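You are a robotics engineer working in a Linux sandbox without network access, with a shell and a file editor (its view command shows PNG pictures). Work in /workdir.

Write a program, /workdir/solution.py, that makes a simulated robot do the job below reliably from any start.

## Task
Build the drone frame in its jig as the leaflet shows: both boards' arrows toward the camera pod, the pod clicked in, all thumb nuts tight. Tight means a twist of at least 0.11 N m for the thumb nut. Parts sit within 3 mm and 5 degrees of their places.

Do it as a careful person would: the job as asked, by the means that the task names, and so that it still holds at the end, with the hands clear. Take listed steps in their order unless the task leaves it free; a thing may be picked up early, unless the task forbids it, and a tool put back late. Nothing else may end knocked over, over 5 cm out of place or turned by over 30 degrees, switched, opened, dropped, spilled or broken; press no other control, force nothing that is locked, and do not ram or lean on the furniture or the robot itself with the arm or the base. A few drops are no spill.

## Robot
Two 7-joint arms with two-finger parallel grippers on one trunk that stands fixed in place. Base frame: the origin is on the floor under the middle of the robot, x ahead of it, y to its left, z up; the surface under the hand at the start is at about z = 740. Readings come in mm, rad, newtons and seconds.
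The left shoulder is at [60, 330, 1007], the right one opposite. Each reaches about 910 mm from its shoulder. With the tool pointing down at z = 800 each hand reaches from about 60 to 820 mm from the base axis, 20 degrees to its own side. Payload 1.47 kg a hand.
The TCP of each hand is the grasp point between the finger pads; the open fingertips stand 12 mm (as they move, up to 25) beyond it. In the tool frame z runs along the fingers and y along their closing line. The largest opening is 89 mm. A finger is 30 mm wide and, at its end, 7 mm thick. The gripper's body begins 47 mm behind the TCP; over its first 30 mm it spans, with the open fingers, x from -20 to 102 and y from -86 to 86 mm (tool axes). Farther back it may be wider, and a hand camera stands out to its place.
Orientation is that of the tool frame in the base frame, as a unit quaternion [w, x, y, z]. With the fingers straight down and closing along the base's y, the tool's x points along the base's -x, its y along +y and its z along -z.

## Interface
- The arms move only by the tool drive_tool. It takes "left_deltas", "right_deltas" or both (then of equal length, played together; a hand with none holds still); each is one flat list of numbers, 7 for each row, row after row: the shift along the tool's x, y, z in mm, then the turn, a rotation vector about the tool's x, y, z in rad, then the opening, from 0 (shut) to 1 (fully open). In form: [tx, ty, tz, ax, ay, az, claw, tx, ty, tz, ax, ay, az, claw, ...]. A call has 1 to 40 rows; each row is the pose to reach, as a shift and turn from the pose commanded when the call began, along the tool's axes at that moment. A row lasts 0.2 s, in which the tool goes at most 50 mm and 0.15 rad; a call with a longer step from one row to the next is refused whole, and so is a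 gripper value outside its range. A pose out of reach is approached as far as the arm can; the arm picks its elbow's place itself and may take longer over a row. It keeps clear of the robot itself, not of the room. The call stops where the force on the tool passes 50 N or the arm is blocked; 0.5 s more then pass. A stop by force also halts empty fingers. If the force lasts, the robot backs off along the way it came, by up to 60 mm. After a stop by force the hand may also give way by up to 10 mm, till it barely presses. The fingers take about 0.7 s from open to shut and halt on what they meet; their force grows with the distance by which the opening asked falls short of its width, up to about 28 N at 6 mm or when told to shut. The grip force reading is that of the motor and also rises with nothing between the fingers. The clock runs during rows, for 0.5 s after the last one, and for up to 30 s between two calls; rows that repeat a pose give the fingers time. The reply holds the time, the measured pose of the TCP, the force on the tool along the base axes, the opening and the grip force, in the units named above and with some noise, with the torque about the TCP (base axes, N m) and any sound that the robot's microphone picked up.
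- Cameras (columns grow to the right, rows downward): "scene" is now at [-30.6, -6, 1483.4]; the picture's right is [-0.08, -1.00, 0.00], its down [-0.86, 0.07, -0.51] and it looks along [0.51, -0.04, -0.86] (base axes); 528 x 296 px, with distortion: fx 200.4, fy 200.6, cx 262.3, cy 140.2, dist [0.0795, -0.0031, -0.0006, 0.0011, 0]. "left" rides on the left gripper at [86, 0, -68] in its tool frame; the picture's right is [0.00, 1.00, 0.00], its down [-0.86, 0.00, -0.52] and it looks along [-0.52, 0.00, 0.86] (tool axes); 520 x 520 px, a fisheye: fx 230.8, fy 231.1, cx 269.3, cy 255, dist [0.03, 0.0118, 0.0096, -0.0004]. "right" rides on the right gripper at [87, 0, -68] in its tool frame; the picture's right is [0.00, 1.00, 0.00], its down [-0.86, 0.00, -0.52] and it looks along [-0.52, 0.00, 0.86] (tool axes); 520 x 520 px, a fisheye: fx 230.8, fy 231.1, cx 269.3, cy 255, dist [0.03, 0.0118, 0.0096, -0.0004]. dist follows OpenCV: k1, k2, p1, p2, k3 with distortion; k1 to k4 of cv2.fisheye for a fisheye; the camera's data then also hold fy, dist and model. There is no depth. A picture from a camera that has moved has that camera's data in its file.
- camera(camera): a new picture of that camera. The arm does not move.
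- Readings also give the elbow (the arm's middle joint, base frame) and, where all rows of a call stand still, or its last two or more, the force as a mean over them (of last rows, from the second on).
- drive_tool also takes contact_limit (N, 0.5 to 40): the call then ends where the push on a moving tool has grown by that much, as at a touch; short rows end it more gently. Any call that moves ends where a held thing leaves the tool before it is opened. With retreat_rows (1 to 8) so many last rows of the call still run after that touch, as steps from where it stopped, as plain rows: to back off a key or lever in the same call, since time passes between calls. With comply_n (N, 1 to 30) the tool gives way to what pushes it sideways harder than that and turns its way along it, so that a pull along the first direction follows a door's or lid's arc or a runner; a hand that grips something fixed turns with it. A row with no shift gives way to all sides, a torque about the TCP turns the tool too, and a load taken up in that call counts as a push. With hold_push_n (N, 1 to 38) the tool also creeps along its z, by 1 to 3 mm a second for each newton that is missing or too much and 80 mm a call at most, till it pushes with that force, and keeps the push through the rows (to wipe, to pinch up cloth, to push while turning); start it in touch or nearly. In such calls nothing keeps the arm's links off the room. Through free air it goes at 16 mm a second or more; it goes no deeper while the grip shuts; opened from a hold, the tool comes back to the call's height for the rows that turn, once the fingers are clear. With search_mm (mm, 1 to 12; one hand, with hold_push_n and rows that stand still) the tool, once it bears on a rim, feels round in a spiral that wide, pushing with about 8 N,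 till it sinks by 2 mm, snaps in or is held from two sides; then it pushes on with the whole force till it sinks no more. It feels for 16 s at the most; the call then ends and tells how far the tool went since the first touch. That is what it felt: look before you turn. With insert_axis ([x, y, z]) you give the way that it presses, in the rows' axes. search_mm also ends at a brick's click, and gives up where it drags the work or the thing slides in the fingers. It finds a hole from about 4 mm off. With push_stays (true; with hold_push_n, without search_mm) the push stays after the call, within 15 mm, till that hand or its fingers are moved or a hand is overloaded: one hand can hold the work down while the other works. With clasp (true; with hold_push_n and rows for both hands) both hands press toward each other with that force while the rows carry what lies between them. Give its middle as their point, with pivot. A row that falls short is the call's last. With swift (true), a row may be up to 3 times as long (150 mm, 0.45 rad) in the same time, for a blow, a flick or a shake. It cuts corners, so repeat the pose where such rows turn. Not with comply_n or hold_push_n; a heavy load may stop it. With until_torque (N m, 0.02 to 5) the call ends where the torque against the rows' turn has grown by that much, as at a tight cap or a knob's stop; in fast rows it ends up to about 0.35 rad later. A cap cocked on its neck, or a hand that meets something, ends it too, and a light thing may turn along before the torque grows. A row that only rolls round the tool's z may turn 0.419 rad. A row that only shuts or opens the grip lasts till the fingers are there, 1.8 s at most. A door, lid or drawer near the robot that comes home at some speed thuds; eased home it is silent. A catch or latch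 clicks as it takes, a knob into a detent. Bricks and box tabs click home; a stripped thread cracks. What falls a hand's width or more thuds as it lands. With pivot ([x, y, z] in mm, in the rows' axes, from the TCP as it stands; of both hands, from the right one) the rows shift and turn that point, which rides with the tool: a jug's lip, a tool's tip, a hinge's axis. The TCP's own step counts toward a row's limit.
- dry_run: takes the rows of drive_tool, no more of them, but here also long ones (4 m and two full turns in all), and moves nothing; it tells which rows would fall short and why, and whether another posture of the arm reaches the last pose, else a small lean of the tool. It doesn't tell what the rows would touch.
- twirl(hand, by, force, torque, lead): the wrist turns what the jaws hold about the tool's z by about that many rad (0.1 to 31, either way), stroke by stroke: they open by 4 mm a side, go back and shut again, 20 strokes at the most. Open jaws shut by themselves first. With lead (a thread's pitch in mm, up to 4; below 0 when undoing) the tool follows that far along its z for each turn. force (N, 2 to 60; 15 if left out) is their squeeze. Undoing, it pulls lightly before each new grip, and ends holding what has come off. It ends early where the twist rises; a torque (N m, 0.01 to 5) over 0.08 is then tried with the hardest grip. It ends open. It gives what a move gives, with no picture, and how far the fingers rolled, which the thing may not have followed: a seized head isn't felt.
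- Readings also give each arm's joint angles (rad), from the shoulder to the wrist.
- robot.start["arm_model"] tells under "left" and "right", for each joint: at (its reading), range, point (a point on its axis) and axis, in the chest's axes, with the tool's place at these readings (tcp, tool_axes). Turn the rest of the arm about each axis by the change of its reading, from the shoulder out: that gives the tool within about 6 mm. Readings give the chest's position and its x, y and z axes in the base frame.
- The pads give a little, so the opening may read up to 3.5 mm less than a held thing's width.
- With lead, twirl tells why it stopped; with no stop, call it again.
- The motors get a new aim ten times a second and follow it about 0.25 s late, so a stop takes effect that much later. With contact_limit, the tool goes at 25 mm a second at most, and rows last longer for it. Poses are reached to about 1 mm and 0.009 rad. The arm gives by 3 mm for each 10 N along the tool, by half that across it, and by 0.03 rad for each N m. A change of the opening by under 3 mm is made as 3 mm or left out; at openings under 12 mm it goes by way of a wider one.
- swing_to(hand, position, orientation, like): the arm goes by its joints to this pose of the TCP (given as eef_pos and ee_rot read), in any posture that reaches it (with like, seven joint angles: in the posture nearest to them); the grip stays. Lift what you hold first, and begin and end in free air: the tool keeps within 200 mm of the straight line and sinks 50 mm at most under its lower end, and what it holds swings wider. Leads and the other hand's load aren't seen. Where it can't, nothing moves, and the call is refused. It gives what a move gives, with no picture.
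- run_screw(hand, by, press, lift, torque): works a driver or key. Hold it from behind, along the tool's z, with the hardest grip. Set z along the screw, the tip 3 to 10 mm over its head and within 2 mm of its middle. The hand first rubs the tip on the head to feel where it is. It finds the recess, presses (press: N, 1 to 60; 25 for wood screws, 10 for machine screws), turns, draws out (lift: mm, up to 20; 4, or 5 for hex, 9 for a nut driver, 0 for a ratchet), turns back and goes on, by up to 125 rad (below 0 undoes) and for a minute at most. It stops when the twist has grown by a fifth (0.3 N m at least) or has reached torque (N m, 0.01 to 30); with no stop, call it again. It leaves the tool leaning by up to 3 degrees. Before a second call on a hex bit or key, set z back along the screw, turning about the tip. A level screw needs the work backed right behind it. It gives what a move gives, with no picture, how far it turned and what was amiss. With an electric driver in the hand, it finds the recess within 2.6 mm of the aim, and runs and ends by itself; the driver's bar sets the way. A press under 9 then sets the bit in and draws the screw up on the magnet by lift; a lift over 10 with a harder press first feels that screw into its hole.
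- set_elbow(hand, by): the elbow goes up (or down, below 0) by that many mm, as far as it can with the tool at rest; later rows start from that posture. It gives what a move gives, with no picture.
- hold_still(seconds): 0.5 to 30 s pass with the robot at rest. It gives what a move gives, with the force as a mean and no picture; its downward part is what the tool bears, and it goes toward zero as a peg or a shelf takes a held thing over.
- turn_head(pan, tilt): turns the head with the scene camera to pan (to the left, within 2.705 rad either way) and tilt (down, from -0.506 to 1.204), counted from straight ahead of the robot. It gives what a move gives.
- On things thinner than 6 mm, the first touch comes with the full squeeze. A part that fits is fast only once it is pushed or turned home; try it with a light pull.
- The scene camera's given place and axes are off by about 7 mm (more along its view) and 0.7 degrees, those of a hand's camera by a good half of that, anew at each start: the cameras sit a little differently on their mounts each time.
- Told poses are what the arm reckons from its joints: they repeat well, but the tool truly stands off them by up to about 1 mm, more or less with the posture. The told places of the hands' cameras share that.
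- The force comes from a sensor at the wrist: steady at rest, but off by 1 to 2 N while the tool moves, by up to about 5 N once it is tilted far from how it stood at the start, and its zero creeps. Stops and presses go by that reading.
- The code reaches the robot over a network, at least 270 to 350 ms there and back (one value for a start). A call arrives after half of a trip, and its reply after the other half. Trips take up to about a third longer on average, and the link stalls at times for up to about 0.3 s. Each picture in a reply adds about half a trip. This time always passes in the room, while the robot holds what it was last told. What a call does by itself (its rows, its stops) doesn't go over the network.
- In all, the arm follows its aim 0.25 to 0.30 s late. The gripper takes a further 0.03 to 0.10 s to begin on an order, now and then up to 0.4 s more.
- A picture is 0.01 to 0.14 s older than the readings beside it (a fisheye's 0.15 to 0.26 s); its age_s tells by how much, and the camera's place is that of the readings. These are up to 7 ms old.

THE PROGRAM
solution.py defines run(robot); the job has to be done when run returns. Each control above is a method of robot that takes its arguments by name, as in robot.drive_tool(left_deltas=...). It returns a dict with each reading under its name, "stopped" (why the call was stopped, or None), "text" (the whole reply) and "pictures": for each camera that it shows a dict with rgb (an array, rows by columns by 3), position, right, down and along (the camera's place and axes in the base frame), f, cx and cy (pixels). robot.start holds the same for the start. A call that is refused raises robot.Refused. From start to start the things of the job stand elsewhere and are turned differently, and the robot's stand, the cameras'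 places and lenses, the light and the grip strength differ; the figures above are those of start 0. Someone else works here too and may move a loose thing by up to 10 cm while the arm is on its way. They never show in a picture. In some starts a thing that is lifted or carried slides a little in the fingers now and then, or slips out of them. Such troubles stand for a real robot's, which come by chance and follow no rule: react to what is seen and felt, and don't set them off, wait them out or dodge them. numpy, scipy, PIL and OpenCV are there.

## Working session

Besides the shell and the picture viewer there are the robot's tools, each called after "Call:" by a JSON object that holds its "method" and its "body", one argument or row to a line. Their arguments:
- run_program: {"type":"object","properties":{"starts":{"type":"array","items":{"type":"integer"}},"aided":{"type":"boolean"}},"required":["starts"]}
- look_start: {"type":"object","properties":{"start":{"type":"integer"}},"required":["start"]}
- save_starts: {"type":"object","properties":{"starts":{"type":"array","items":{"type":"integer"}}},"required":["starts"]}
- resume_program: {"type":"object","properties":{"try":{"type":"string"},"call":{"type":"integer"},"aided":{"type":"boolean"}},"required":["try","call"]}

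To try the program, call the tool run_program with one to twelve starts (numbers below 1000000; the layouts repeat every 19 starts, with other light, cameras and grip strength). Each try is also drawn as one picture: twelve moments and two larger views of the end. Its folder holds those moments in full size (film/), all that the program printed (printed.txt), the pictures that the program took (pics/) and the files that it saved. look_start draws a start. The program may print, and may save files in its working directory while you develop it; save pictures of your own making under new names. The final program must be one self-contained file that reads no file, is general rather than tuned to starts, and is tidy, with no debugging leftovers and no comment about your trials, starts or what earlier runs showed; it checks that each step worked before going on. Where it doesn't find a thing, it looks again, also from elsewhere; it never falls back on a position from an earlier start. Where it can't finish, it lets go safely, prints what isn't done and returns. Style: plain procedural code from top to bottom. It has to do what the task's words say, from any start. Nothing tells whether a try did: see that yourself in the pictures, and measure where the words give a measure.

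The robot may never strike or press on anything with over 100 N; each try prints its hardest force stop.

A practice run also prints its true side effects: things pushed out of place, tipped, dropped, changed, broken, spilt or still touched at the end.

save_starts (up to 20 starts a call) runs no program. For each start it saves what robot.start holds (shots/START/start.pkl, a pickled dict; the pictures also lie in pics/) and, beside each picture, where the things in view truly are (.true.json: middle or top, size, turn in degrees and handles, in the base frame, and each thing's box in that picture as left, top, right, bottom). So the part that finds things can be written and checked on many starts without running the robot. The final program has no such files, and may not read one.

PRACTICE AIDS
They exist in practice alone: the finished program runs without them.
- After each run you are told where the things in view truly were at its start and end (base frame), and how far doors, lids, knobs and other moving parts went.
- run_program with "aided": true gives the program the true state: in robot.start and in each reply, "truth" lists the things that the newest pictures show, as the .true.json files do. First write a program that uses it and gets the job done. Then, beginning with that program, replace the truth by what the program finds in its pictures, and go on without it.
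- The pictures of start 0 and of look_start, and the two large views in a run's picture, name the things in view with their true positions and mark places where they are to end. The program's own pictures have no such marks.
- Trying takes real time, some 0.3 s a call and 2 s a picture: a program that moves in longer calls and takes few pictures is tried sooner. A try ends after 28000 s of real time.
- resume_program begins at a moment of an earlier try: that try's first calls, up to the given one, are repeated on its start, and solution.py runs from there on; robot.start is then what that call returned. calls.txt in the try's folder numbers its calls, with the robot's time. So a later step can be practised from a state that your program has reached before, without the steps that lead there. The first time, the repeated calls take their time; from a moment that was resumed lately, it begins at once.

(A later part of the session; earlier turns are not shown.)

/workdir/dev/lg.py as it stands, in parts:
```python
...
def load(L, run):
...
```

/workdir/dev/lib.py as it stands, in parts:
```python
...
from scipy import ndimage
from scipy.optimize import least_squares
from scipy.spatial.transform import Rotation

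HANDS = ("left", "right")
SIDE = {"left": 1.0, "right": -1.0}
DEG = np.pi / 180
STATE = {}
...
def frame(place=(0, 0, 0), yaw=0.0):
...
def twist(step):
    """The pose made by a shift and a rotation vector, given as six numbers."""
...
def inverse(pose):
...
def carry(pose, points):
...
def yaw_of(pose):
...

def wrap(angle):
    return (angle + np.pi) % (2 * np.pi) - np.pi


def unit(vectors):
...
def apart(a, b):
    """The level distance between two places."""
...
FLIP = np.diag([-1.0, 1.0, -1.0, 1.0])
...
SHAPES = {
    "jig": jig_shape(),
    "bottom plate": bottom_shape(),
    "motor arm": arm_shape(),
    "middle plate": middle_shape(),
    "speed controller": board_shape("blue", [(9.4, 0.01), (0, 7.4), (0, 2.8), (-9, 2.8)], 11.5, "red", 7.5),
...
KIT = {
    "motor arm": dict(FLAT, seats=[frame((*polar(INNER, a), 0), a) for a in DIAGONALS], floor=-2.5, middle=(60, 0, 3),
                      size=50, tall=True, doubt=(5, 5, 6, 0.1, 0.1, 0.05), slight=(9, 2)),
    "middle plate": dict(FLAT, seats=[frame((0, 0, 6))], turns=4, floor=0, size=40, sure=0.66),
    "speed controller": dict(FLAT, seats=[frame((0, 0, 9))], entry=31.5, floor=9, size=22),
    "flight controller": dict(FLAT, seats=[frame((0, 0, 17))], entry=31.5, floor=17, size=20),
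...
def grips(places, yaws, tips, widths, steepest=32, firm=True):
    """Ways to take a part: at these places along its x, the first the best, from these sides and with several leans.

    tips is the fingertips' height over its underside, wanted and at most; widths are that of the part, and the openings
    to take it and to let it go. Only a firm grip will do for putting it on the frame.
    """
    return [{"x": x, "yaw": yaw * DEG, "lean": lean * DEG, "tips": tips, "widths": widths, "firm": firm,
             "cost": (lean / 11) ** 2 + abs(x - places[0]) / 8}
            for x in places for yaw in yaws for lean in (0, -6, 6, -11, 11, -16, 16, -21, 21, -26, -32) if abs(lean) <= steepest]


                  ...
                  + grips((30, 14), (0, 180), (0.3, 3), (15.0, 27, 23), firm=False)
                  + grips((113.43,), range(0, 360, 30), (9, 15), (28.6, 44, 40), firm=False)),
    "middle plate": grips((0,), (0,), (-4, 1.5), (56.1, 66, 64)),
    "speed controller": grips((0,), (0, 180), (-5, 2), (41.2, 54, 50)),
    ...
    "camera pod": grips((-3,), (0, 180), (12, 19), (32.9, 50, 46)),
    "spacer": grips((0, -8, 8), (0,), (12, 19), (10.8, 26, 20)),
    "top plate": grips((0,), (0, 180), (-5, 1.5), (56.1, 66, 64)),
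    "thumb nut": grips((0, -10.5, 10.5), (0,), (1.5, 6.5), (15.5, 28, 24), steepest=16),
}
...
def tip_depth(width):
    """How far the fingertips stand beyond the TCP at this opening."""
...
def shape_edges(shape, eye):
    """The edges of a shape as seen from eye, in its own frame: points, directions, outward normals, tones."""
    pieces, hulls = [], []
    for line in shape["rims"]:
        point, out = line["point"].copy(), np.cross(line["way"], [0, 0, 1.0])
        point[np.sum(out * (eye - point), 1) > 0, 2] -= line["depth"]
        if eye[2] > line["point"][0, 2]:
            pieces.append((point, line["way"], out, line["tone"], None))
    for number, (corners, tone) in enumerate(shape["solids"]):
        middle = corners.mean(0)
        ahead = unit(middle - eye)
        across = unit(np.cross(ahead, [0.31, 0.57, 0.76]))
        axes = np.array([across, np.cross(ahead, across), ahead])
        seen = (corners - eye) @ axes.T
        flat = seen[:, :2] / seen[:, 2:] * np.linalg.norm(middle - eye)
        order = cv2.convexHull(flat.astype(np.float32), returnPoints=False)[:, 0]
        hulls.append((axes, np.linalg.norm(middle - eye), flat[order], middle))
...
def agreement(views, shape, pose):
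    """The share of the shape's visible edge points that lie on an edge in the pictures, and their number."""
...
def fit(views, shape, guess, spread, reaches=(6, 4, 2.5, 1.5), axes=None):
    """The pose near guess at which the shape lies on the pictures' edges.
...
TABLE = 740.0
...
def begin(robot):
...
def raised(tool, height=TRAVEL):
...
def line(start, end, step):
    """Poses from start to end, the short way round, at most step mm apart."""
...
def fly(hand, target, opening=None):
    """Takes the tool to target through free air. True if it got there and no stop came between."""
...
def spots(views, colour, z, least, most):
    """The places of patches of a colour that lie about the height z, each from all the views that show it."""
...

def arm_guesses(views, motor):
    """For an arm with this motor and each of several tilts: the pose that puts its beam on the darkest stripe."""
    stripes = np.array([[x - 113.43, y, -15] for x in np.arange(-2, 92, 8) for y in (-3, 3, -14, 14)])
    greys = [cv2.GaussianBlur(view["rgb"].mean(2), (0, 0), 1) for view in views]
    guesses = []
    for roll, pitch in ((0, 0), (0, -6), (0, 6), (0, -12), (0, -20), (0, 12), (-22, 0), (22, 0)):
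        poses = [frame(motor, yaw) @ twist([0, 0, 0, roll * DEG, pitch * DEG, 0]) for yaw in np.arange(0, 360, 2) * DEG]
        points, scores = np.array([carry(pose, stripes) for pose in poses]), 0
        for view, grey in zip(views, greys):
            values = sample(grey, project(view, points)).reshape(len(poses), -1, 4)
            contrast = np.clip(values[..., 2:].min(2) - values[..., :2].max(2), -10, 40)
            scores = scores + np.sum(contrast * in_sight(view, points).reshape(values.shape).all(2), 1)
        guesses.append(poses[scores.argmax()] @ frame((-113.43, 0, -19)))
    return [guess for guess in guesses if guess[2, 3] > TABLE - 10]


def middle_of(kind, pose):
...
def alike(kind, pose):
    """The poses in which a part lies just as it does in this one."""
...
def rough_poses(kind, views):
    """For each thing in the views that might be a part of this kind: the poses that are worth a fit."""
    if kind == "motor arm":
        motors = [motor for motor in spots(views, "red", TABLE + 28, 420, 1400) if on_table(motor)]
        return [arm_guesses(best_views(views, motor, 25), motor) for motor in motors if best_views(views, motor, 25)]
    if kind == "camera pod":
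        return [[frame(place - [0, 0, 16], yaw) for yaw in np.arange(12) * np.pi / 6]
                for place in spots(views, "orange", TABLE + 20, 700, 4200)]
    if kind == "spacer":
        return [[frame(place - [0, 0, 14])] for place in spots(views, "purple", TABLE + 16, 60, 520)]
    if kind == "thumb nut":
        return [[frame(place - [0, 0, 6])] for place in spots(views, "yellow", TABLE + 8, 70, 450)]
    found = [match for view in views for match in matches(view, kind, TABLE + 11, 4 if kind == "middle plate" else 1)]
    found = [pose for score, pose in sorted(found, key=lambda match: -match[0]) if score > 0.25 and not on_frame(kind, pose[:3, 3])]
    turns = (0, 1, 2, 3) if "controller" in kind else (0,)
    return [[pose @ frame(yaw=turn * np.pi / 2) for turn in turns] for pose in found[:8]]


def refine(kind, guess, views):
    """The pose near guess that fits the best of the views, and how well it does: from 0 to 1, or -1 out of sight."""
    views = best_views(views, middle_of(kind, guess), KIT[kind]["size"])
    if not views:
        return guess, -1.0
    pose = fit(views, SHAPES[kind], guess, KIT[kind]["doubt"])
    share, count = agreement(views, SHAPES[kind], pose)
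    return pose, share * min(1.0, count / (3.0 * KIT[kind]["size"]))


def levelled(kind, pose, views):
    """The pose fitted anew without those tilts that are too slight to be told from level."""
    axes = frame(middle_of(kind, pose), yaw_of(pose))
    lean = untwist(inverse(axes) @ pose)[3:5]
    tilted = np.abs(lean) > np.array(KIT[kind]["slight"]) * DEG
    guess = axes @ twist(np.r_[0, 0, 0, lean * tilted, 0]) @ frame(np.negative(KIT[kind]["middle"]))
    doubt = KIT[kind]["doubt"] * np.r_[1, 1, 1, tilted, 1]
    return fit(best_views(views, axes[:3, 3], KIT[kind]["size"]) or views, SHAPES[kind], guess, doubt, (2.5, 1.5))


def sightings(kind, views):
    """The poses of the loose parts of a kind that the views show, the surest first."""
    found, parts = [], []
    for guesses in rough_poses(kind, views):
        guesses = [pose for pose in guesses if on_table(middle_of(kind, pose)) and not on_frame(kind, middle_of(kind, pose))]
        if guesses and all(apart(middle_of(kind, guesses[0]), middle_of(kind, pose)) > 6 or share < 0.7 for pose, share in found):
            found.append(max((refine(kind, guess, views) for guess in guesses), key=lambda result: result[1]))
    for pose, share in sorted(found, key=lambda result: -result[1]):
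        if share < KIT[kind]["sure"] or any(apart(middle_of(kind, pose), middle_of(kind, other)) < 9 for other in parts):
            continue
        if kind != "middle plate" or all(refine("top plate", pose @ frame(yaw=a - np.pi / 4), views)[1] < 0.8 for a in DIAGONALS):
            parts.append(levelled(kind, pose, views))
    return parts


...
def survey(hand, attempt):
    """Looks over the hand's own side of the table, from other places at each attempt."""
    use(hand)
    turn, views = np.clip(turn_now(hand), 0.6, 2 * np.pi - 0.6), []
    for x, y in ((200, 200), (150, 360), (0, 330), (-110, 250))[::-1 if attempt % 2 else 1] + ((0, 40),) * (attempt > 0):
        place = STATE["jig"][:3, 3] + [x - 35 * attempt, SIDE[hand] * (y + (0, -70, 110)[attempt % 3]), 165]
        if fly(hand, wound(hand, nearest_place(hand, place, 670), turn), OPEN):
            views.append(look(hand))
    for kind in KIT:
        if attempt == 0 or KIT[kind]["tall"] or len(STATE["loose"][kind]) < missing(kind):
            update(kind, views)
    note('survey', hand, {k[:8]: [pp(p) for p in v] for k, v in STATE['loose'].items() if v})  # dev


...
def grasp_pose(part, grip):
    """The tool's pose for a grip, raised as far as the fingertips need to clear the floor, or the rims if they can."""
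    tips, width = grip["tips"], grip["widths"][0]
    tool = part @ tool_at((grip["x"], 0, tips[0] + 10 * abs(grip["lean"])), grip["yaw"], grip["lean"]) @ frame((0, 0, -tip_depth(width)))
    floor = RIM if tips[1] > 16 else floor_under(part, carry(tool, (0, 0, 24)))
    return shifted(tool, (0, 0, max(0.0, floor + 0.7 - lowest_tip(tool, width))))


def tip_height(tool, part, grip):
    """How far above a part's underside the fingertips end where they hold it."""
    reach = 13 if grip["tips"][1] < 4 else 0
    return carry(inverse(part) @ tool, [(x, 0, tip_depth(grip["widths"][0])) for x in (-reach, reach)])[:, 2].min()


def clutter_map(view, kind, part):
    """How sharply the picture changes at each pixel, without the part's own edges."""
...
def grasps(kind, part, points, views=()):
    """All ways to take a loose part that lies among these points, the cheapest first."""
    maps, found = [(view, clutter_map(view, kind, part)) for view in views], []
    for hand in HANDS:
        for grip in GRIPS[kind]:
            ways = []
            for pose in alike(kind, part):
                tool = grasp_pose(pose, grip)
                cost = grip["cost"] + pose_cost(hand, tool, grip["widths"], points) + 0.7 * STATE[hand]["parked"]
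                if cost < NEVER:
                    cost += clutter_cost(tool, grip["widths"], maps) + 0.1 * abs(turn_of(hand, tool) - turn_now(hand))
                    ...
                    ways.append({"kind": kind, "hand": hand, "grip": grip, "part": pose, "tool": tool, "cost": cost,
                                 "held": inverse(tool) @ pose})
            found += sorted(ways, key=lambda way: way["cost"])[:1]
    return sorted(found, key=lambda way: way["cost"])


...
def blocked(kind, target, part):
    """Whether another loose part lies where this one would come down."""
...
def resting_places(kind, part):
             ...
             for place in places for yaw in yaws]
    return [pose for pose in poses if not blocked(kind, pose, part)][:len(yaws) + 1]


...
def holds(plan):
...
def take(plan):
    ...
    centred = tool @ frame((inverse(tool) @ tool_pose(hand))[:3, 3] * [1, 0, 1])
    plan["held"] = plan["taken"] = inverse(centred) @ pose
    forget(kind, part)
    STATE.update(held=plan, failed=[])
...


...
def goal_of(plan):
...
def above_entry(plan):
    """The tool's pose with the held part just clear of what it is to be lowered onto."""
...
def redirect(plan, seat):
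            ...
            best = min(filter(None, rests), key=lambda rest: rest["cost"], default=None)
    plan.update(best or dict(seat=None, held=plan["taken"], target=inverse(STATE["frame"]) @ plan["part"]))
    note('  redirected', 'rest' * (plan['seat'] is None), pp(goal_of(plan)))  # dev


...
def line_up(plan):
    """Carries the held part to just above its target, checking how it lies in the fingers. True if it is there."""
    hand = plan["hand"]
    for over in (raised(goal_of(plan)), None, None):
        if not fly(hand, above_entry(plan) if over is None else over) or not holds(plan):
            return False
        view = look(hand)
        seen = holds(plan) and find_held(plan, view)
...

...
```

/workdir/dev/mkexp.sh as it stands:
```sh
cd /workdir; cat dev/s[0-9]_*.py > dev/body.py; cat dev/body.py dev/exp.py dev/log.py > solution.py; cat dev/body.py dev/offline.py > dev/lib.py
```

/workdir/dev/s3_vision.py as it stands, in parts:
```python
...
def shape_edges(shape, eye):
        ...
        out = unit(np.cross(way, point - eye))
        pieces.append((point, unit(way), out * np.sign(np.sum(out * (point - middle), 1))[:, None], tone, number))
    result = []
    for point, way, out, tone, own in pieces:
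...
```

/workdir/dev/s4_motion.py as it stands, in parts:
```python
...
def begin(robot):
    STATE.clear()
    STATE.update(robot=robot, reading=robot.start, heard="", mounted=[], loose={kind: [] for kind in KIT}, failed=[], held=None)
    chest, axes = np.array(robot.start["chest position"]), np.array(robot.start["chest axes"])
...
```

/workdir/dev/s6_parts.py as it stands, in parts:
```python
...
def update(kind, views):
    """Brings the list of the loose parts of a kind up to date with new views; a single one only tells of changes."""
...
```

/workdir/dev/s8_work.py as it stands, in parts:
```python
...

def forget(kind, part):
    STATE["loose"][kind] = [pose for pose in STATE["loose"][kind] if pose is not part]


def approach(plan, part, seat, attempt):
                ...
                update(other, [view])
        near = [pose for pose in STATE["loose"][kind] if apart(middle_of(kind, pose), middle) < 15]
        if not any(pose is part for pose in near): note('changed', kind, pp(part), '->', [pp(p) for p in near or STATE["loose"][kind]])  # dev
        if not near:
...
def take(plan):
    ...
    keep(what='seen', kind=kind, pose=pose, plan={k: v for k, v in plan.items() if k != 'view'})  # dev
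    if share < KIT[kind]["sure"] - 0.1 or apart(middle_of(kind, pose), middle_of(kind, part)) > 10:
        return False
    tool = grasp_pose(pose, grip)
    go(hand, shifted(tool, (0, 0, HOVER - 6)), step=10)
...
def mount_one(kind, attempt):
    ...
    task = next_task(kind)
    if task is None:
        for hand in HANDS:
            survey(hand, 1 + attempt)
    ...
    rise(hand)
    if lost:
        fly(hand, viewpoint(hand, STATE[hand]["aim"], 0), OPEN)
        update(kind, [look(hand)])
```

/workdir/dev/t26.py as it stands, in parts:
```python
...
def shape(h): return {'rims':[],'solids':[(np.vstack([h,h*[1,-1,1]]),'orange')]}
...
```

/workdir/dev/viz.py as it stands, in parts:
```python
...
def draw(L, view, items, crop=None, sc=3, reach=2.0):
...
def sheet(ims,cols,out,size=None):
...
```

View /workdir/tmp/a.png

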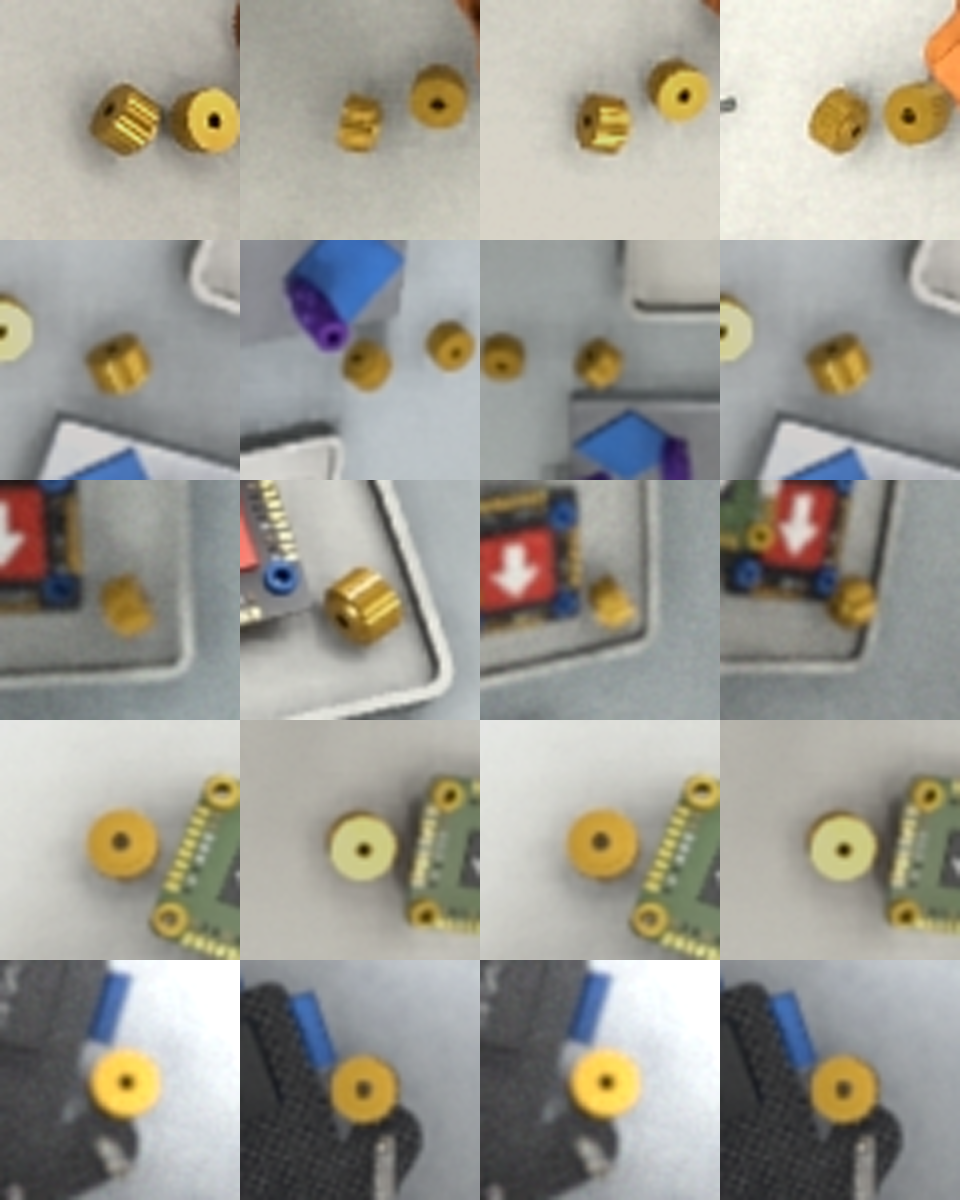

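```bash
cd /workdir/dev; python - <<'E'
import re
def sub(f, a, b, n=1):
    s=open(f).read(); assert s.count(a)>=1, (f,a); assert n==0 or s.count(a)==n, (f,a,s.count(a)); open(f,'w').write(s.replace(a,b))
sub('s1_head.py', "from scipy.optimize import least_squares\n", "")
sub('s1_head.py', '''def wrap(angle):''', '''def on_side(pose):
    return pose[2, 2] < np.cos(50 * DEG)


def rolled(angle):
    return twist([0, 0, 0, angle, 0, 0])


def wrap(angle):''')

sub('s2_shapes.py', '''             "cost": (lean / 11) ** 2 + abs(x - places[0]) / 8}
            for x in places for yaw in yaws for lean in (0, -6, 6, -11, 11, -16, 16, -21, 21, -26, -32) if abs(lean) <= steepest]
''', '''             "cost": (lean / 11) ** 2 + abs(x - places[0]) / 8, "lying": False, "base": frame(), "settle": frame()}
            for x in places for yaw in yaws for lean in (0, -6, 6, -11, 11, -16, 16, -21, 21, -26, -32) if abs(lean) <= steepest]


def righting_grips(kind, centre, radius, leans, slant, tips, widths):
    """Ways to take a part that lies on its side by the drum round centre, and to set it down at a slant from which it rights itself.

    base is the frame on the part, z up, that the grip refers to; settle leads from the part as it is held to how it will stand.
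    """
    middle, found = frame(KIT[kind]["middle"]), []
    if KIT[kind]["turns"] > 1:
        cases = [(end, 0.0, 0) for end in (frame(), middle @ FLIP @ inverse(middle))]
    else:
        cases = [(frame(), side, further) for side in (0.0, np.pi) for further in (0, 18, 36)]
    for end, side, further in cases:
        base = end @ frame(centre, side) @ rolled(-(90 + further) * DEG) @ frame((0, 0, -radius))
        foot = frame((centre[0], 0, 0), side) @ frame((0, -radius, 0))
        settle = end @ foot @ rolled(-(slant + further) * DEG) @ inverse(foot)
        found += [dict(grip, lying=True, base=base, settle=settle, cost=abs(grip["lean"] / DEG - leans[0]) / 5 + further / 6)
                  for grip in grips((0,), (90,), tips, widths, firm=False) if round(grip["lean"] / DEG) in leans]
    return found


def shifting_grips(kind, radius, widths):
    """Ways to take a round part by its ends and lay it down again, for when it lies too close to something to be righted."""
    base = frame(KIT[kind]["middle"]) @ rolled(-np.pi / 2) @ frame((0, 0, -radius))
    return [dict(grip, lying=True, base=base, settle=base, cost=grip["cost"] + 20)
            for grip in grips((0, -11, 11), (0, 180), (0.3, 3), widths, steepest=0, firm=False)]
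''')
sub('s2_shapes.py', '''(28.6, 44, 40), firm=False)),''', '''(28.6, 44, 40), firm=False)
                  + righting_grips("motor arm", (113.43, 0, 25), 14.5, (16, 21, 11, 6, 0, -6), 25, (4, 11), (28.6, 44, 44))),''')
sub('s2_shapes.py', '''    "spacer": grips((0, -8, 8), (0,), (12, 19), (10.8, 26, 20)),''', '''    "spacer": (grips((0, -8, 8), (0,), (12, 19), (10.8, 26, 20)) + shifting_grips("spacer", 5.25, (28.0, 40, 38))
               + righting_grips("spacer", (0, 0, 17), 5.25, (16, 21), 9, (0.3, 3), (10.8, 22, 26))),''')
sub('s2_shapes.py', '''    "thumb nut": grips((0, -10.5, 10.5), (0,), (1.5, 6.5), (15.5, 28, 24), steepest=16),''', '''    "thumb nut": (grips((0, -10.5, 10.5), (0,), (1.5, 6.5), (15.5, 28, 24), steepest=16) + shifting_grips("thumb nut", 7.5, (10.5, 24, 22))
                  + righting_grips("thumb nut", (0, 0, 13.5), 7.5, (6, 0, 11), 28, (1.5, 4.5), (15.5, 26, 28))),''')

sub('s3_vision.py', '''        point, out = line["point"].copy(), np.cross(line["way"], [0, 0, 1.0])
        point[np.sum(out * (eye - point), 1) > 0, 2] -= line["depth"]
        if eye[2] > line["point"][0, 2]:
            pieces.append((point, line["way"], out, line["tone"], None))
''', '''        point, out, above = line["point"], np.cross(line["way"], [0, 0, 1.0]), eye[2] - line["point"][0, 2]
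        facing = np.sum(out * (eye - point), 1) > 0
        if line["depth"]:
            for drop, seen in ((0, facing != (above > 0)), (line["depth"], facing == (above > -line["depth"]))):
                pieces.append((point[seen] - [0, 0, drop], line["way"][seen], out[seen], line["tone"], None))
        elif above > 0.2 * np.linalg.norm(eye - point[0]):
            pieces.append((point, line["way"], out, line["tone"], None))
''')

sub('s6_parts.py', '''    stripes = np.array([[x - 113.43, y, -15] for x in np.arange(-2, 92, 8) for y in (-3, 3, -14, 14)])
''', '''    spine, yaws = np.array([[x - 113.43, 0, -15] for x in np.arange(-2, 92, 8)]), np.arange(0, 360, 2) * DEG
''')
sub('s6_parts.py', '''    for roll, pitch in ((0, 0), (0, -6), (0, 6), (0, -12), (0, -20), (0, 12), (-22, 0), (22, 0)):
        poses = [frame(motor, yaw) @ twist([0, 0, 0, roll * DEG, pitch * DEG, 0]) for yaw in np.arange(0, 360, 2) * DEG]
        points, scores = np.array([carry(pose, stripes) for pose in poses]), 0
''', '''    for bank, pitch in ARM_TILTS:
        tilt = twist([0, 0, 0, 0, pitch * DEG, 0]) @ rolled(bank * DEG)
        stripes = (carry(tilt, spine)[:, None] + np.outer((-2.5, 2.5, -14, 14), (0, 1, 0))).reshape(-1, 3)
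        poses = [frame(motor, yaw) for yaw in yaws]
        points, scores = np.array([carry(pose, stripes) for pose in poses]), 0
''')
sub('s6_parts.py', '''poses[scores.argmax()] @ frame((-113.43, 0, -19))''', '''poses[scores.argmax()] @ tilt @ frame((-113.43, 0, -19))''')
sub('s6_parts.py', '''def arm_guesses(views, motor):''', '''ARM_TILTS = [(0, 0), (0, -6), (0, 6), (0, -12), (0, -20), (0, 12), (-22, 0), (22, 0)]
ARM_TILTS += [(sign * bank, pitch) for bank, pitch in ((90, -4), (90, 4), (70, -4), (120, -2)) for sign in (1, -1)]


def arm_guesses(views, motor):''')
sub('s6_parts.py', '''    if kind == "spacer":
        return [[frame(place - [0, 0, 14])] for place in spots(views, "purple", TABLE + 16, 60, 520)]
    if kind == "thumb nut":
        return [[frame(place - [0, 0, 6])] for place in spots(views, "yellow", TABLE + 8, 70, 450)]
''', '''    if kind in ("spacer", "thumb nut"):
        places = spots(views, "purple", TABLE + 16, 60, 520) if kind == "spacer" else spots(views, "yellow", TABLE + 8, 70, 450)
        stances = [frame()] + [frame(yaw=k * np.pi / 6) @ rolled(np.pi / 2) for k in range(12)]
        return [[frame(place) @ stance @ inverse(frame(KIT[kind]["middle"])) for stance in stances] for place in places]
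''')
sub('s6_parts.py', '''spots(views, "red", TABLE + 28, 420, 1400)''', '''spots(views, "red", TABLE + 28, 200, 1400)''')
sub('s6_parts.py', '''    pose = fit(views, SHAPES[kind], guess, KIT[kind]["doubt"])
    share, count = agreement(views, SHAPES[kind], pose)
    return pose, share * min(1.0, count / (3.0 * KIT[kind]["size"]))
''', '''    doubt = (5, 5, 5, 0.08, 0.2, 0.05 * (KIT[kind]["turns"] == 1)) if on_side(guess) else KIT[kind]["doubt"]
    pose = fit(views, SHAPES[kind], guess, doubt, axes=guess @ frame(KIT[kind]["middle"]) if on_side(guess) else None)
    share, count = agreement(views, SHAPES[kind], pose)
    return pose, share * min(1.0, count / (3.0 * KIT[kind]["size"]))


def best_fit(kind, guesses, views):
    """The best pose that comes of these guesses, and how well it fits. One on its side has to fit clearly better."""
    best = (guesses[0], -1.0)
    for guess in guesses:
        if best[1] < 0.85 or not on_side(guess):
            pose, share = refine(kind, guess, views)
            best = max(best, (pose, share - 0.08 * on_side(pose)), key=lambda result: result[1])
    return best
''')
sub('s6_parts.py', '''found.append(max((refine(kind, guess, views) for guess in guesses), key=lambda result: result[1]))''', '''found.append(best_fit(kind, guesses, views))''')
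sub('s6_parts.py', '''    axes = frame(middle_of(kind, pose), yaw_of(pose))
''', '''    if on_side(pose):
        return pose
    axes = frame(middle_of(kind, pose), yaw_of(pose))
''')
sub('s6_parts.py', '''        place = STATE["jig"][:3, 3] + [x - 35 * attempt, SIDE[hand] * (y + (0, -70, 110)[attempt % 3]), 165]
''', '''        place = STATE["jig"][:3, 3] + [x - 35 * (attempt % 4), SIDE[hand] * (y + (0, -70, 110)[attempt % 3]), 165]
        place[0] = max(place[0], 290.0)
''')

sub('s7_plan.py', '''    tips, width = grip["tips"], grip["widths"][0]
    tool = part @ tool_at''', '''    tips, width, part = grip["tips"], grip["widths"][0], part @ grip["base"]
    tool = part @ tool_at''')
sub('s7_plan.py', '''carry(inverse(part) @ tool, [(x, 0, tip_depth(grip''', '''carry(inverse(part @ grip["base"]) @ tool, [(x, 0, tip_depth(grip''')
sub('s7_plan.py', '''            for pose in alike(kind, part):
                tool = grasp_pose(pose, grip)
''', '''            for pose in poses:
                if grip["lying"] != on_side(part) or grip["lying"] and (pose @ grip["base"])[2, 2] < 0.85:
                    continue
                tool = grasp_pose(pose, grip)
''')
sub('s7_plan.py', '''    maps, found = [(view, clutter_map(view, kind, part)) for view in views], []
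''', '''    maps, poses, found = [(view, clutter_map(view, kind, part)) for view in views], alike(kind, part), []
''')
sub('s7_plan.py', '''"held": inverse(tool) @ pose})''', '''"held": inverse(tool) @ pose @ grip["settle"]})''')
sub('s7_plan.py', '''    return [pose for pose in poses if not blocked(kind, pose, part)][:len(yaws) + 1]
''', '''    poses = [pose for pose in poses if not blocked(kind, pose, part)][:len(yaws) + 1]
    if part is not None and on_side(part) and not small:
        x, y, z = middle_of(kind, part)
        own = [frame((x, y, z - 11), yaw_of(part) + turn * DEG) @ frame((-60, 0, 0)) for turn in (0, -30, 30, 180, 150, 210)]
        poses += [pose for pose in own if not blocked(kind, pose, part)]
    return poses
''')

sub('s8_work.py', '''plan["taken"] = inverse(centred) @ pose
''', '''plan["taken"] = inverse(centred) @ pose @ grip["settle"]
''')
sub('s8_work.py', '''target=inverse(STATE["frame"]) @ plan["part"]))''', '''target=inverse(STATE["frame"]) @ plan["part"] @ plan["grip"]["settle"]))''')
sub('s8_work.py', '''    hand = plan["hand"]
    for over in (raised(goal_of(plan)), None, None):
''', '''    hand = plan["hand"]
    if plan["grip"]["lying"]:
        return fly(hand, above_entry(plan)) and holds(plan)
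    for over in (raised(goal_of(plan)), None, None):
''')
E
sh mkexp.sh
cat > t48.py <<'E'
import lib as L, lg, numpy as np, cv2, viz, sys, pickle, time
from multiprocessing import Pool
class R: pass
def prep(run):
    r=R(); r.start=pickle.load(open('/workdir/shots/%d/start.pkl'%(int(run.split('start')[1])%19),'rb')); L.begin(r)
    log,views=lg.load(L,'/workdir/runs/'+run)
    jig=[e['jig'] for e in log if e['name']=='camera' and e.get('jig') is not None][-1]
    L.STATE['jig']=L.STATE['frame']=jig
    return log,views
def desc(k,p):
    return '(%.0f %.0f %.0f y%.0f t%.0f)'%(*L.middle_of(k,p),np.degrees(L.yaw_of(p)),np.degrees(np.arccos(np.clip(p[2,2],-1,1))))
if __name__=='__main__':
    cases=[('026_start0',(243,246),'motor arm',(598,230,751)),('026_start3',(243,246),'motor arm',(467,121,751)),('026_start0',(129,132),'spacer',(518,-250,751)),('026_start5',(74,77),'spacer',(759,-189,745)),('022_start53',(74,),'motor arm',(701,54,751)),
      ('026_start0',(176,179),'thumb nut',(451,-232,753)),('026_start3',(176,179),'thumb nut',(587,-187,747)),('026_start3',(197,200),'thumb nut',(587,-187,747)),('026_start5',(176,179),'thumb nut',(493,-224,753))]
    ims=[]
    for run,ns,k,c in cases:
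        log,views=prep(run)
        for group in [[n] for n in ns]+[list(ns)]*(len(ns)>1):
            vs=[views[n] for n in group]; t=time.time()
            ps=L.sightings(k,vs); p=min(ps,key=lambda p:L.apart(L.middle_of(k,p),c),default=None)
            print(run,group,k,c,[(desc(k,q),round(L.agreement(vs,L.SHAPES[k],q)[0],2)) for q in ps],'%.1fs'%(time.time()-t))
            if p is not None and len(group)==1: ims.append(viz.draw(L,vs[0],[(k,p)],crop=200 if 'arm' in k else 70,sc=2 if 'arm' in k else 5))
    viz.sheet(ims,5,'/workdir/tmp/a.png',320)
E
OMP_NUM_THREADS=1 python t48.py
```

```text
026_start0 [243] motor arm (598, 230, 751) [('(459 198 758 y0 t0)', np.float64(0.92)), ('(582 222 760 y-62 t89)', np.float64(0.77))] 0.8s
026_start0 [246] motor arm (598, 230, 751) [('(459 198 758 y0 t0)', np.float64(0.72)), ('(584 222 756 y-66 t92)', np.float64(0.88))] 1.2s
026_start0 [243, 246] motor arm (598, 230, 751) [('(459 198 758 y0 t0)', np.float64(0.83)), ('(583 223 751 y-65 t92)', np.float64(0.83))] 2.1s
026_start3 [243] motor arm (467, 121, 751) [('(467 110 750 y9 t35)', np.float64(0.7))] 0.5s
026_start3 [246] motor arm (467, 121, 751) [('(647 143 742 y108 t0)', np.float64(0.9))] 0.8s
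026_start3 [243, 246] motor arm (467, 121, 751) [('(647 143 742 y108 t0)', np.float64(0.92))] 1.7s
026_start0 [129] spacer (518, -250, 751) [('(555 -153 755 y-0 t0)', np.float64(0.93)), ('(492 -100 757 y-0 t0)', np.float64(0.95)), ('(517 -250 753 y6 t92)', np.float64(1.0))] 0.1s
026_start0 [132] spacer (518, -250, 751) [('(492 -100 757 y-0 t0)', np.float64(0.95)), ('(555 -153 756 y-0 t0)', np.float64(0.95)), ('(517 -250 753 y6 t92)', np.float64(1.0))] 0.1s
026_start0 [129, 132] spacer (518, -250, 751) [('(492 -101 758 y-0 t0)', np.float64(0.97)), ('(555 -153 755 y-0 t0)', np.float64(0.94)), ('(517 -250 753 y7 t96)', np.float64(1.0))] 0.2s
026_start5 [74] spacer (759, -189, 745) [('(679 -232 756 y0 t0)', np.float64(0.95)), ('(683 -336 755 y0 t0)', np.float64(0.89)), ('(759 -185 753 y158 t90)', np.float64(0.81))] 0.3s
026_start5 [77] spacer (759, -189, 745) [('(802 -354 755 y-0 t0)', np.float64(0.95)), ('(681 -335 755 y-0 t0)', np.float64(0.92)), ('(678 -231 756 y-0 t0)', np.float64(0.91)), ('(760 -187 754 y158 t90)', np.float64(0.84))] 0.3s
026_start5 [74, 77] spacer (759, -189, 745) [('(804 -369 741 y0 t0)', np.float64(0.93)), ('(685 -330 760 y-0 t0)', np.float64(0.85)), ('(681 -229 761 y-0 t0)', np.float64(0.85)), ('(759 -189 746 y-22 t89)', np.float64(0.9))] 0.8s
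022_start53 [74] motor arm (701, 54, 751) [('(709 147 752 y163 t6)', np.float64(0.88)), ('(690 274 752 y175 t3)', np.float64(0.79)), ('(609 213 757 y-1 t0)', np.float64(0.71)), ('(703 38 754 y12 t89)', np.float64(0.77))] 1.6s
026_start0 [176] thumb nut (451, -232, 753) [('(424 -231 748 y0 t0)', np.float64(1.0)), ('(453 -233 751 y60 t92)', np.float64(0.9)), ('(405 -145 748 y-0 t0)', np.float64(0.75)), ('(328 -284 750 y97 t90)', np.float64(0.67))] 0.7s
026_start0 [179] thumb nut (451, -232, 753) [('(405 -145 747 y-0 t0)', np.float64(0.96)), ('(454 -233 750 y61 t92)', np.float64(1.0)), ('(425 -231 749 y-0 t0)', np.float64(0.85)), ('(252 -242 748 y-0 t0)', np.float64(0.81)), ('(304 -284 747 y3 t87)', np.float64(0.69))] 1.1s
026_start0 [176, 179] thumb nut (451, -232, 753) [('(423 -231 752 y0 t0)', np.float64(0.92)), ('(452 -232 753 y60 t92)', np.float64(0.96)), ('(405 -145 747 y-0 t0)', np.float64(0.87)), ('(252 -242 748 y-0 t0)', np.float64(0.81)), ('(304 -284 747 y3 t87)', np.float64(0.69))] 1.6s
026_start3 [176] thumb nut (587, -187, 747) [('(479 -233 748 y-0 t0)', np.float64(1.0)), ('(446 -341 748 y0 t0)', np.float64(1.0))] 0.4s
026_start3 [179] thumb nut (587, -187, 747) [('(479 -233 748 y-0 t0)', np.float64(1.0)), ('(446 -341 748 y0 t0)', np.float64(1.0))] 0.4s
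026_start3 [176, 179] thumb nut (587, -187, 747) [('(479 -234 747 y-0 t0)', np.float64(1.0)), ('(446 -342 748 y0 t0)', np.float64(1.0))] 0.7s
026_start3 [197] thumb nut (587, -187, 747) [('(477 -231 748 y-0 t0)', np.float64(1.0)), ('(620 -188 747 y-0 t0)', np.float64(1.0)), ('(588 -187 747 y31 t86)', np.float64(0.97))] 0.3s
026_start3 [200] thumb nut (587, -187, 747) [('(478 -231 747 y0 t0)', np.float64(1.0)), ('(619 -188 747 y-0 t0)', np.float64(1.0)), ('(587 -187 747 y-143 t90)', np.float64(0.95)), ('(399 -340 748 y0 t0)', np.float64(0.74))] 0.7s
026_start3 [197, 200] thumb nut (587, -187, 747) [('(477 -232 750 y-0 t0)', np.float64(1.0)), ('(624 -186 744 y-0 t0)', np.float64(1.0)), ('(588 -187 747 y34 t87)', np.float64(0.95)), ('(399 -339 749 y-0 t0)', np.float64(0.71))] 1.4s
026_start5 [176] thumb nut (493, -224, 753) [('(569 -212 747 y180 t88)', np.float64(0.9)), ('(489 -222 748 y-63 t92)', np.float64(0.87)), ('(597 -81 748 y129 t91)', np.float64(0.78))] 0.9s
026_start5 [179] thumb nut (493, -224, 753) [('(569 -211 747 y0 t0)', np.float64(1.0)), ('(489 -219 748 y106 t89)', np.float64(0.89))] 1.4s
026_start5 [176, 179] thumb nut (493, -224, 753) [('(569 -215 752 y0 t0)', np.float64(0.85)), ('(492 -224 754 y-64 t92)', np.float64(0.88)), ('(597 -81 749 y-145 t89)', np.float64(0.77))] 3.1s
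```

```bash
cd /workdir/dev; cat > t49.py <<'E'
from t48 import *
log,views=prep('026_start3')
ims=[]
for group in ([243],[246],[243,246]):
    vs=[views[n] for n in group]
    ms=L.spots(vs,'red',L.TABLE+28,200,1400); print(group,ms)
    m=min(ms,key=lambda m:L.apart(m,(500,130)))
    res=[]
    for g in L.arm_guesses(vs,m):
        p,s=L.refine('motor arm',g,vs); res.append((s,p,g))
        if L.on_side(g): print('  ',desc('motor arm',g),desc('motor arm',p),round(s,2), round(p[2,1],2))
    s,p,g=max([r for r in res if L.on_side(r[2])],key=lambda r:r[0])
    ims.append(viz.draw(L,vs[0],[('motor arm',g)],crop=240,sc=2)); ims.append(viz.draw(L,vs[0],[('motor arm',p)],crop=240,sc=2))
viz.sheet(ims,2,'/workdir/tmp/a.png')
E
OMP_NUM_THREADS=1 python t49.py
```

```text
[243] [array([517.82, 132.6 , 768.  ]), array([619.09, 180.59, 768.  ])]
   (463 122 764 y28 t90) (464 121 763 y25 t87) 0.27 1.0
   (467 109 764 y8 t90) (468 111 761 y8 t91) 0.48 -1.0
   (541 183 772 y-98 t90) (538 183 771 y-91 t91) 0.13 1.0
   (468 108 772 y10 t90) (470 107 771 y9 t111) 0.55 -0.92
   (464 123 759 y26 t70) (463 121 757 y24 t71) 0.26 0.94
   (468 109 759 y10 t70) (468 109 757 y8 t47) 0.62 -0.73
   (541 183 774 y-100 t120) (536 177 772 y-92 t122) 0.25 0.85
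   (468 108 774 y12 t120) (468 108 762 y9 t122) 0.67 -0.85
[246] [array([520.49, 132.56, 768.  ]), array([625.95, 189.91, 768.  ]), array([766.54,  10.75, 768.  ])]
   (466 124 764 y26 t90) (467 124 762 y25 t89) 0.22 1.0
   (470 109 764 y8 t90) (468 111 761 y7 t90) 0.46 -1.0
   (467 116 772 y34 t90) (470 117 773 y35 t92) 0.22 1.0
   (470 109 772 y8 t90) (469 111 772 y7 t88) 0.45 -1.0
   (466 123 759 y26 t70) (467 123 758 y26 t71) 0.24 0.95
   (470 110 759 y8 t70) (470 109 760 y8 t58) 0.65 -0.85
   (467 120 774 y28 t120) (468 120 773 y28 t120) 0.2 0.86
   (469 111 774 y8 t120) (469 109 771 y8 t120) 0.58 -0.87
[243, 246] [array([518.39, 133.38, 762.29]), array([625.95, 189.91, 768.  ]), array([619.09, 180.59, 768.  ]), array([766.54,  10.75, 768.  ])]
   (463 124 759 y26 t90) (462 123 755 y25 t89) 0.27 1.0
   (469 108 759 y10 t90) (468 106 760 y8 t98) 0.55 -0.99
   (542 184 766 y-98 t90) (541 184 760 y-92 t95) 0.3 0.99
   (469 108 766 y10 t90) (468 107 767 y8 t107) 0.38 -0.95
   (464 124 753 y26 t70) (464 125 750 y27 t71) 0.24 0.94
   (468 111 753 y8 t70) (468 109 755 y8 t51) 0.52 -0.78
   (464 120 768 y28 t120) (464 119 765 y27 t121) 0.21 0.86
   (468 110 768 y10 t120) (466 108 758 y8 t125) 0.69 -0.81
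```

View /workdir/tmp/a.png

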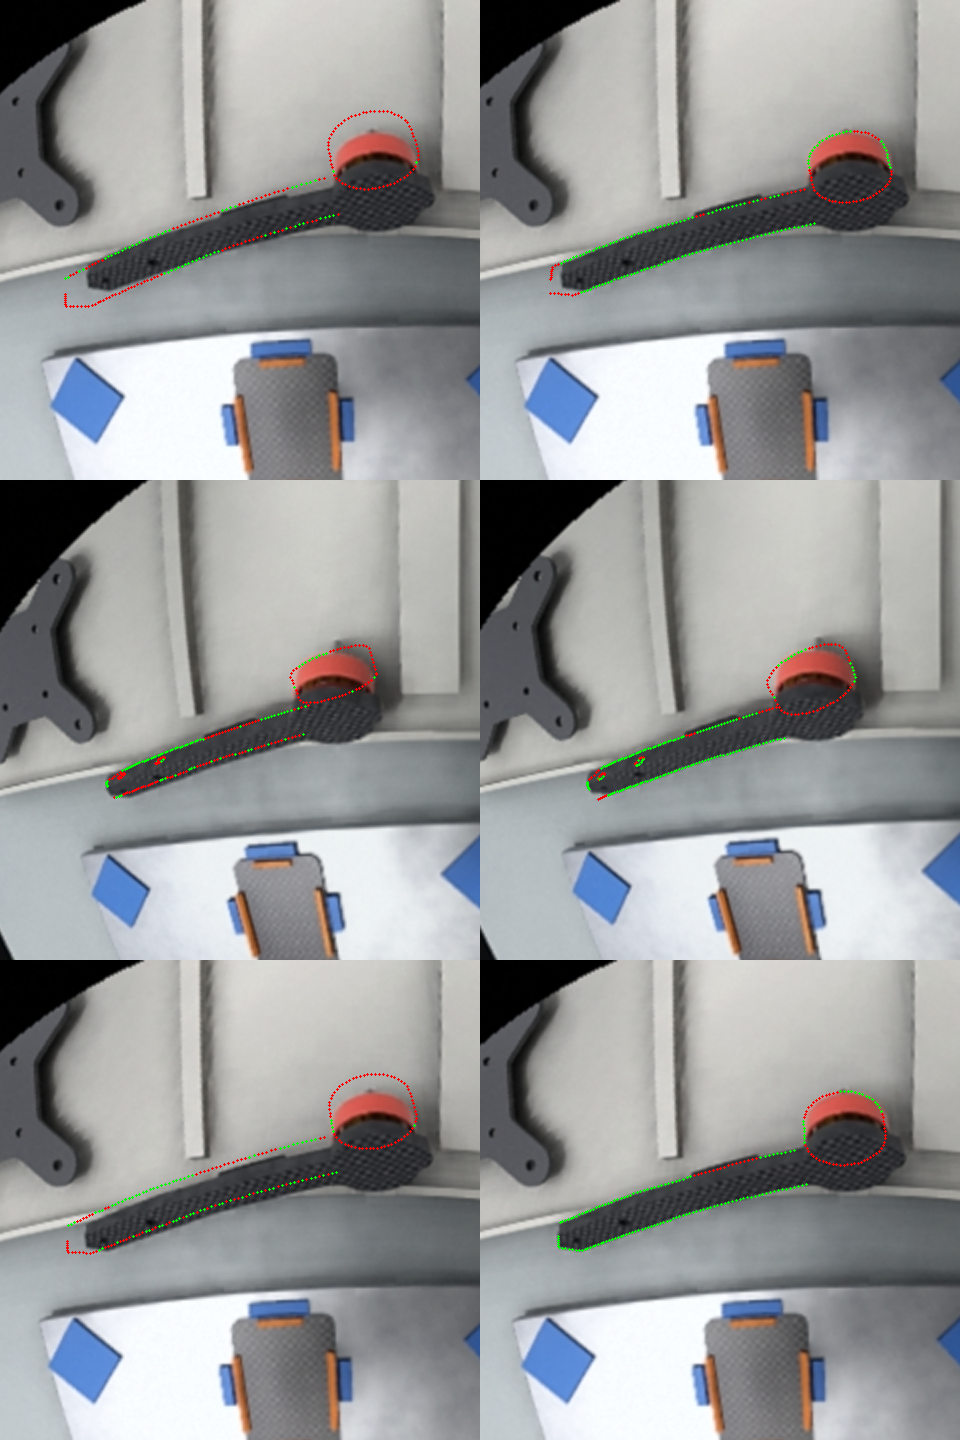

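```bash
cd /workdir/dev; cat > ed.py <<'E'
def sub(f, a, b, n=1):
    s=open(f).read(); assert s.count(a)>=1, (f,a); assert n==0 or s.count(a)==n, (f,a,s.count(a)); open(f,'w').write(s.replace(a,b))
E
python - <<'E'
from ed import sub
sub('s3_vision.py', '''        pieces.append((point, unit(way), out * np.sign(np.sum(out * (point - middle), 1))[:, None], tone, number))
''', '''        out *= np.sign(np.sum(out * (point - middle), 1))[:, None]
        seen = (point[:, 2] > corners[0, 2] + 2) | (eye[2] > 0) | (not any(line["depth"] for line in shape["rims"]))
        pieces.append((point[seen], unit(way)[seen], out[seen], tone, number))
''')
sub('s6_parts.py', '''ARM_TILTS = [(0, 0), (0, -6), (0, 6), (0, -12), (0, -20), (0, 12), (-22, 0), (22, 0)]
ARM_TILTS += [(sign * bank, pitch) for bank, pitch in ((90, -4), (90, 4), (70, -4), (120, -2)) for sign in (1, -1)]


''', '')
sub('s6_parts.py', '''    for bank, pitch in ARM_TILTS:
''', '''    tilts, eye = [(0, 0), (0, -6), (0, 6), (0, -12), (0, -20), (0, 12), (-22, 0), (22, 0)], views[0]["eye"][:3, 3]
    if "motor arm" in STATE["toppled"]:
        tilts += [(sign * bank, pitch) for bank, pitch in ((90, -4), (90, 4), (70, -4), (120, -2), (135, 2)) for sign in (1, -1)]
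    for bank, pitch in tilts:
        if abs(bank) > 50 and len(views) == 1:
            motor = eye + (motor - eye) * (TABLE + 18 - eye[2]) / (motor[2] - eye[2])
''')
sub('s6_parts.py', '''for k in range(12)]
        return [[frame(place) @ stance''', '''for k in range(12) if kind in STATE["toppled"]]
        return [[frame(place) @ stance''')
sub('s6_parts.py', '''spots(views, "red", TABLE + 28, 200, 1400)''', '''spots(views, "red", TABLE + 28, 200 if kind in STATE["toppled"] else 420, 1400)''')
sub('s4_motion.py', '''failed=[], held=None)''', '''failed=[], held=None,
                 toppled=set())''')
sub('s8_work.py', '''    if task is None:
        for hand in HANDS:''', '''    if attempt > 1 or task is None:
        STATE["toppled"].add(kind)
    if task is None:
        for hand in HANDS:''')
sub('s8_work.py', '''    if lost:
''', '''    if lost:
        STATE["toppled"].add(kind)
''')
sub('s8_work.py', '''def forget(kind, part):
    STATE["loose"][kind] = [pose for pose in STATE["loose"][kind] if pose is not part]
''', '''def loose_near(kind, part, distance):
    return [pose for pose in STATE["loose"][kind] if apart(middle_of(kind, pose), middle_of(kind, part)) < distance]


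def forget(kind, part):
    STATE["loose"][kind] = [pose for pose in STATE["loose"][kind] if not any(pose is gone for gone in loose_near(kind, part, 9))]
''')
sub('s8_work.py', '''        near = [pose for pose in STATE["loose"][kind] if apart(middle_of(kind, pose), middle) < 15]
''', '''        near = loose_near(kind, part, 15)
''')
sub('s8_work.py', '''    if share < KIT[kind]["sure"] - 0.1 or apart(middle_of(kind, pose), middle_of(kind, part)) > 10:
        return False
''', '''    doubtful = share < KIT[kind]["sure"] - 0.1 or apart(middle_of(kind, pose), middle_of(kind, part)) > 10
    if kind in STATE["toppled"]:
        update(kind, views)
    if doubtful or any(on_side(other) != on_side(pose) for other in loose_near(kind, pose, 9)):
        return False
''')
sub('s8_work.py', '''    forget(kind, part)
''', '''    forget(kind, part)
    forget(kind, pose)
''')
sub('t48.py', "    return log,views\n", "    L.STATE['toppled']=set(L.KIT)\n    return log,views\n")
E
sh mkexp.sh; OMP_NUM_THREADS=1 python t48.py | sed 's/np.float64//g' | head -14;  OMP_NUM_THREADS=1 python t49.py | grep -v "0\.[0-4]"
```

```text
026_start0 [243] motor arm (598, 230, 751) [('(459 198 758 y0 t0)', (0.92)), ('(584 223 750 y-64 t92)', (0.91))] 0.9s
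026_start0 [246] motor arm (598, 230, 751) [('(459 198 758 y0 t0)', (0.72))] 1.4s
026_start0 [243, 246] motor arm (598, 230, 751) [('(459 198 758 y0 t0)', (0.83)), ('(583 223 752 y-65 t92)', (0.82))] 2.4s
026_start3 [243] motor arm (467, 121, 751) [('(467 108 757 y8 t125)', (0.93))] 0.5s
026_start3 [246] motor arm (467, 121, 751) [('(647 143 742 y108 t0)', (0.9)), ('(464 108 756 y8 t126)', (0.91))] 0.9s
026_start3 [243, 246] motor arm (467, 121, 751) [('(647 143 742 y108 t0)', (0.92)), ('(466 108 758 y8 t125)', (0.85))] 1.9s
026_start0 [129] spacer (518, -250, 751) [('(555 -153 755 y-0 t0)', (0.93)), ('(492 -100 757 y-0 t0)', (0.95)), ('(517 -250 753 y6 t92)', (1.0))] 0.1s
026_start0 [132] spacer (518, -250, 751) [('(492 -100 757 y-0 t0)', (0.95)), ('(555 -153 756 y-0 t0)', (0.95)), ('(517 -250 753 y6 t92)', (1.0))] 0.1s
026_start0 [129, 132] spacer (518, -250, 751) [('(492 -101 758 y-0 t0)', (0.97)), ('(555 -153 755 y-0 t0)', (0.94)), ('(517 -250 753 y7 t96)', (1.0))] 0.2s
026_start5 [74] spacer (759, -189, 745) [('(679 -232 756 y0 t0)', (0.95)), ('(683 -336 755 y0 t0)', (0.89)), ('(759 -185 753 y158 t90)', (0.81))] 0.3s
026_start5 [77] spacer (759, -189, 745) [('(802 -354 755 y-0 t0)', (0.95)), ('(681 -335 755 y-0 t0)', (0.92)), ('(678 -231 756 y-0 t0)', (0.91)), ('(760 -187 754 y158 t90)', (0.84))] 0.3s
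026_start5 [74, 77] spacer (759, -189, 745) [('(804 -369 741 y0 t0)', (0.93)), ('(685 -330 760 y-0 t0)', (0.85)), ('(681 -229 761 y-0 t0)', (0.85)), ('(759 -189 746 y-22 t89)', (0.9))] 0.8s
022_start53 [74] motor arm (701, 54, 751) [('(709 147 752 y163 t6)', (0.88)), ('(690 274 752 y175 t3)', (0.79)), ('(704 38 748 y12 t90)', (0.92)), ('(609 213 757 y-1 t0)', (0.71))] 1.7s
026_start0 [176] thumb nut (451, -232, 753) [('(424 -231 748 y0 t0)', (1.0)), ('(453 -233 751 y60 t92)', (0.9)), ('(405 -145 748 y-0 t0)', (0.75)), ('(328 -284 750 y97 t90)', (0.67))] 0.7s
[243] [array([517.82, 132.6 , 768.  ]), array([619.09, 180.59, 768.  ])]
   (467 112 754 y8 t90) (467 113 753 y9 t86) 0.53 -1.0
   (468 110 762 y10 t90) (469 110 760 y9 t98) 0.57 -0.98
   (468 113 749 y8 t70) (467 114 750 y9 t76) 0.52 -0.97
   (469 108 764 y14 t120) (467 108 757 y8 t125) 0.93 -0.81
   (470 109 771 y16 t135) (467 108 757 y8 t127) 0.87 -0.79
   (467 111 749 y8 t70) (469 109 757 y8 t57) 0.65 -0.84
   (467 110 764 y10 t120) (464 108 756 y8 t126) 0.91 -0.8
   (468 113 771 y10 t135) (466 109 770 y7 t139) 0.7 -0.66
[243, 246] [array([518.39, 133.38, 762.29]), array([625.95, 189.91, 768.  ]), array([619.09, 180.59, 768.  ]), array([766.54,  10.75, 768.  ])]
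   (469 108 759 y10 t90) (468 106 760 y8 t98) 0.62 -0.99
   (468 111 753 y8 t70) (468 109 755 y8 t51) 0.52 -0.78
   (468 110 768 y10 t120) (466 108 758 y8 t125) 0.85 -0.81
   (470 110 775 y14 t135) (466 108 758 y8 t126) 0.8 -0.8
```

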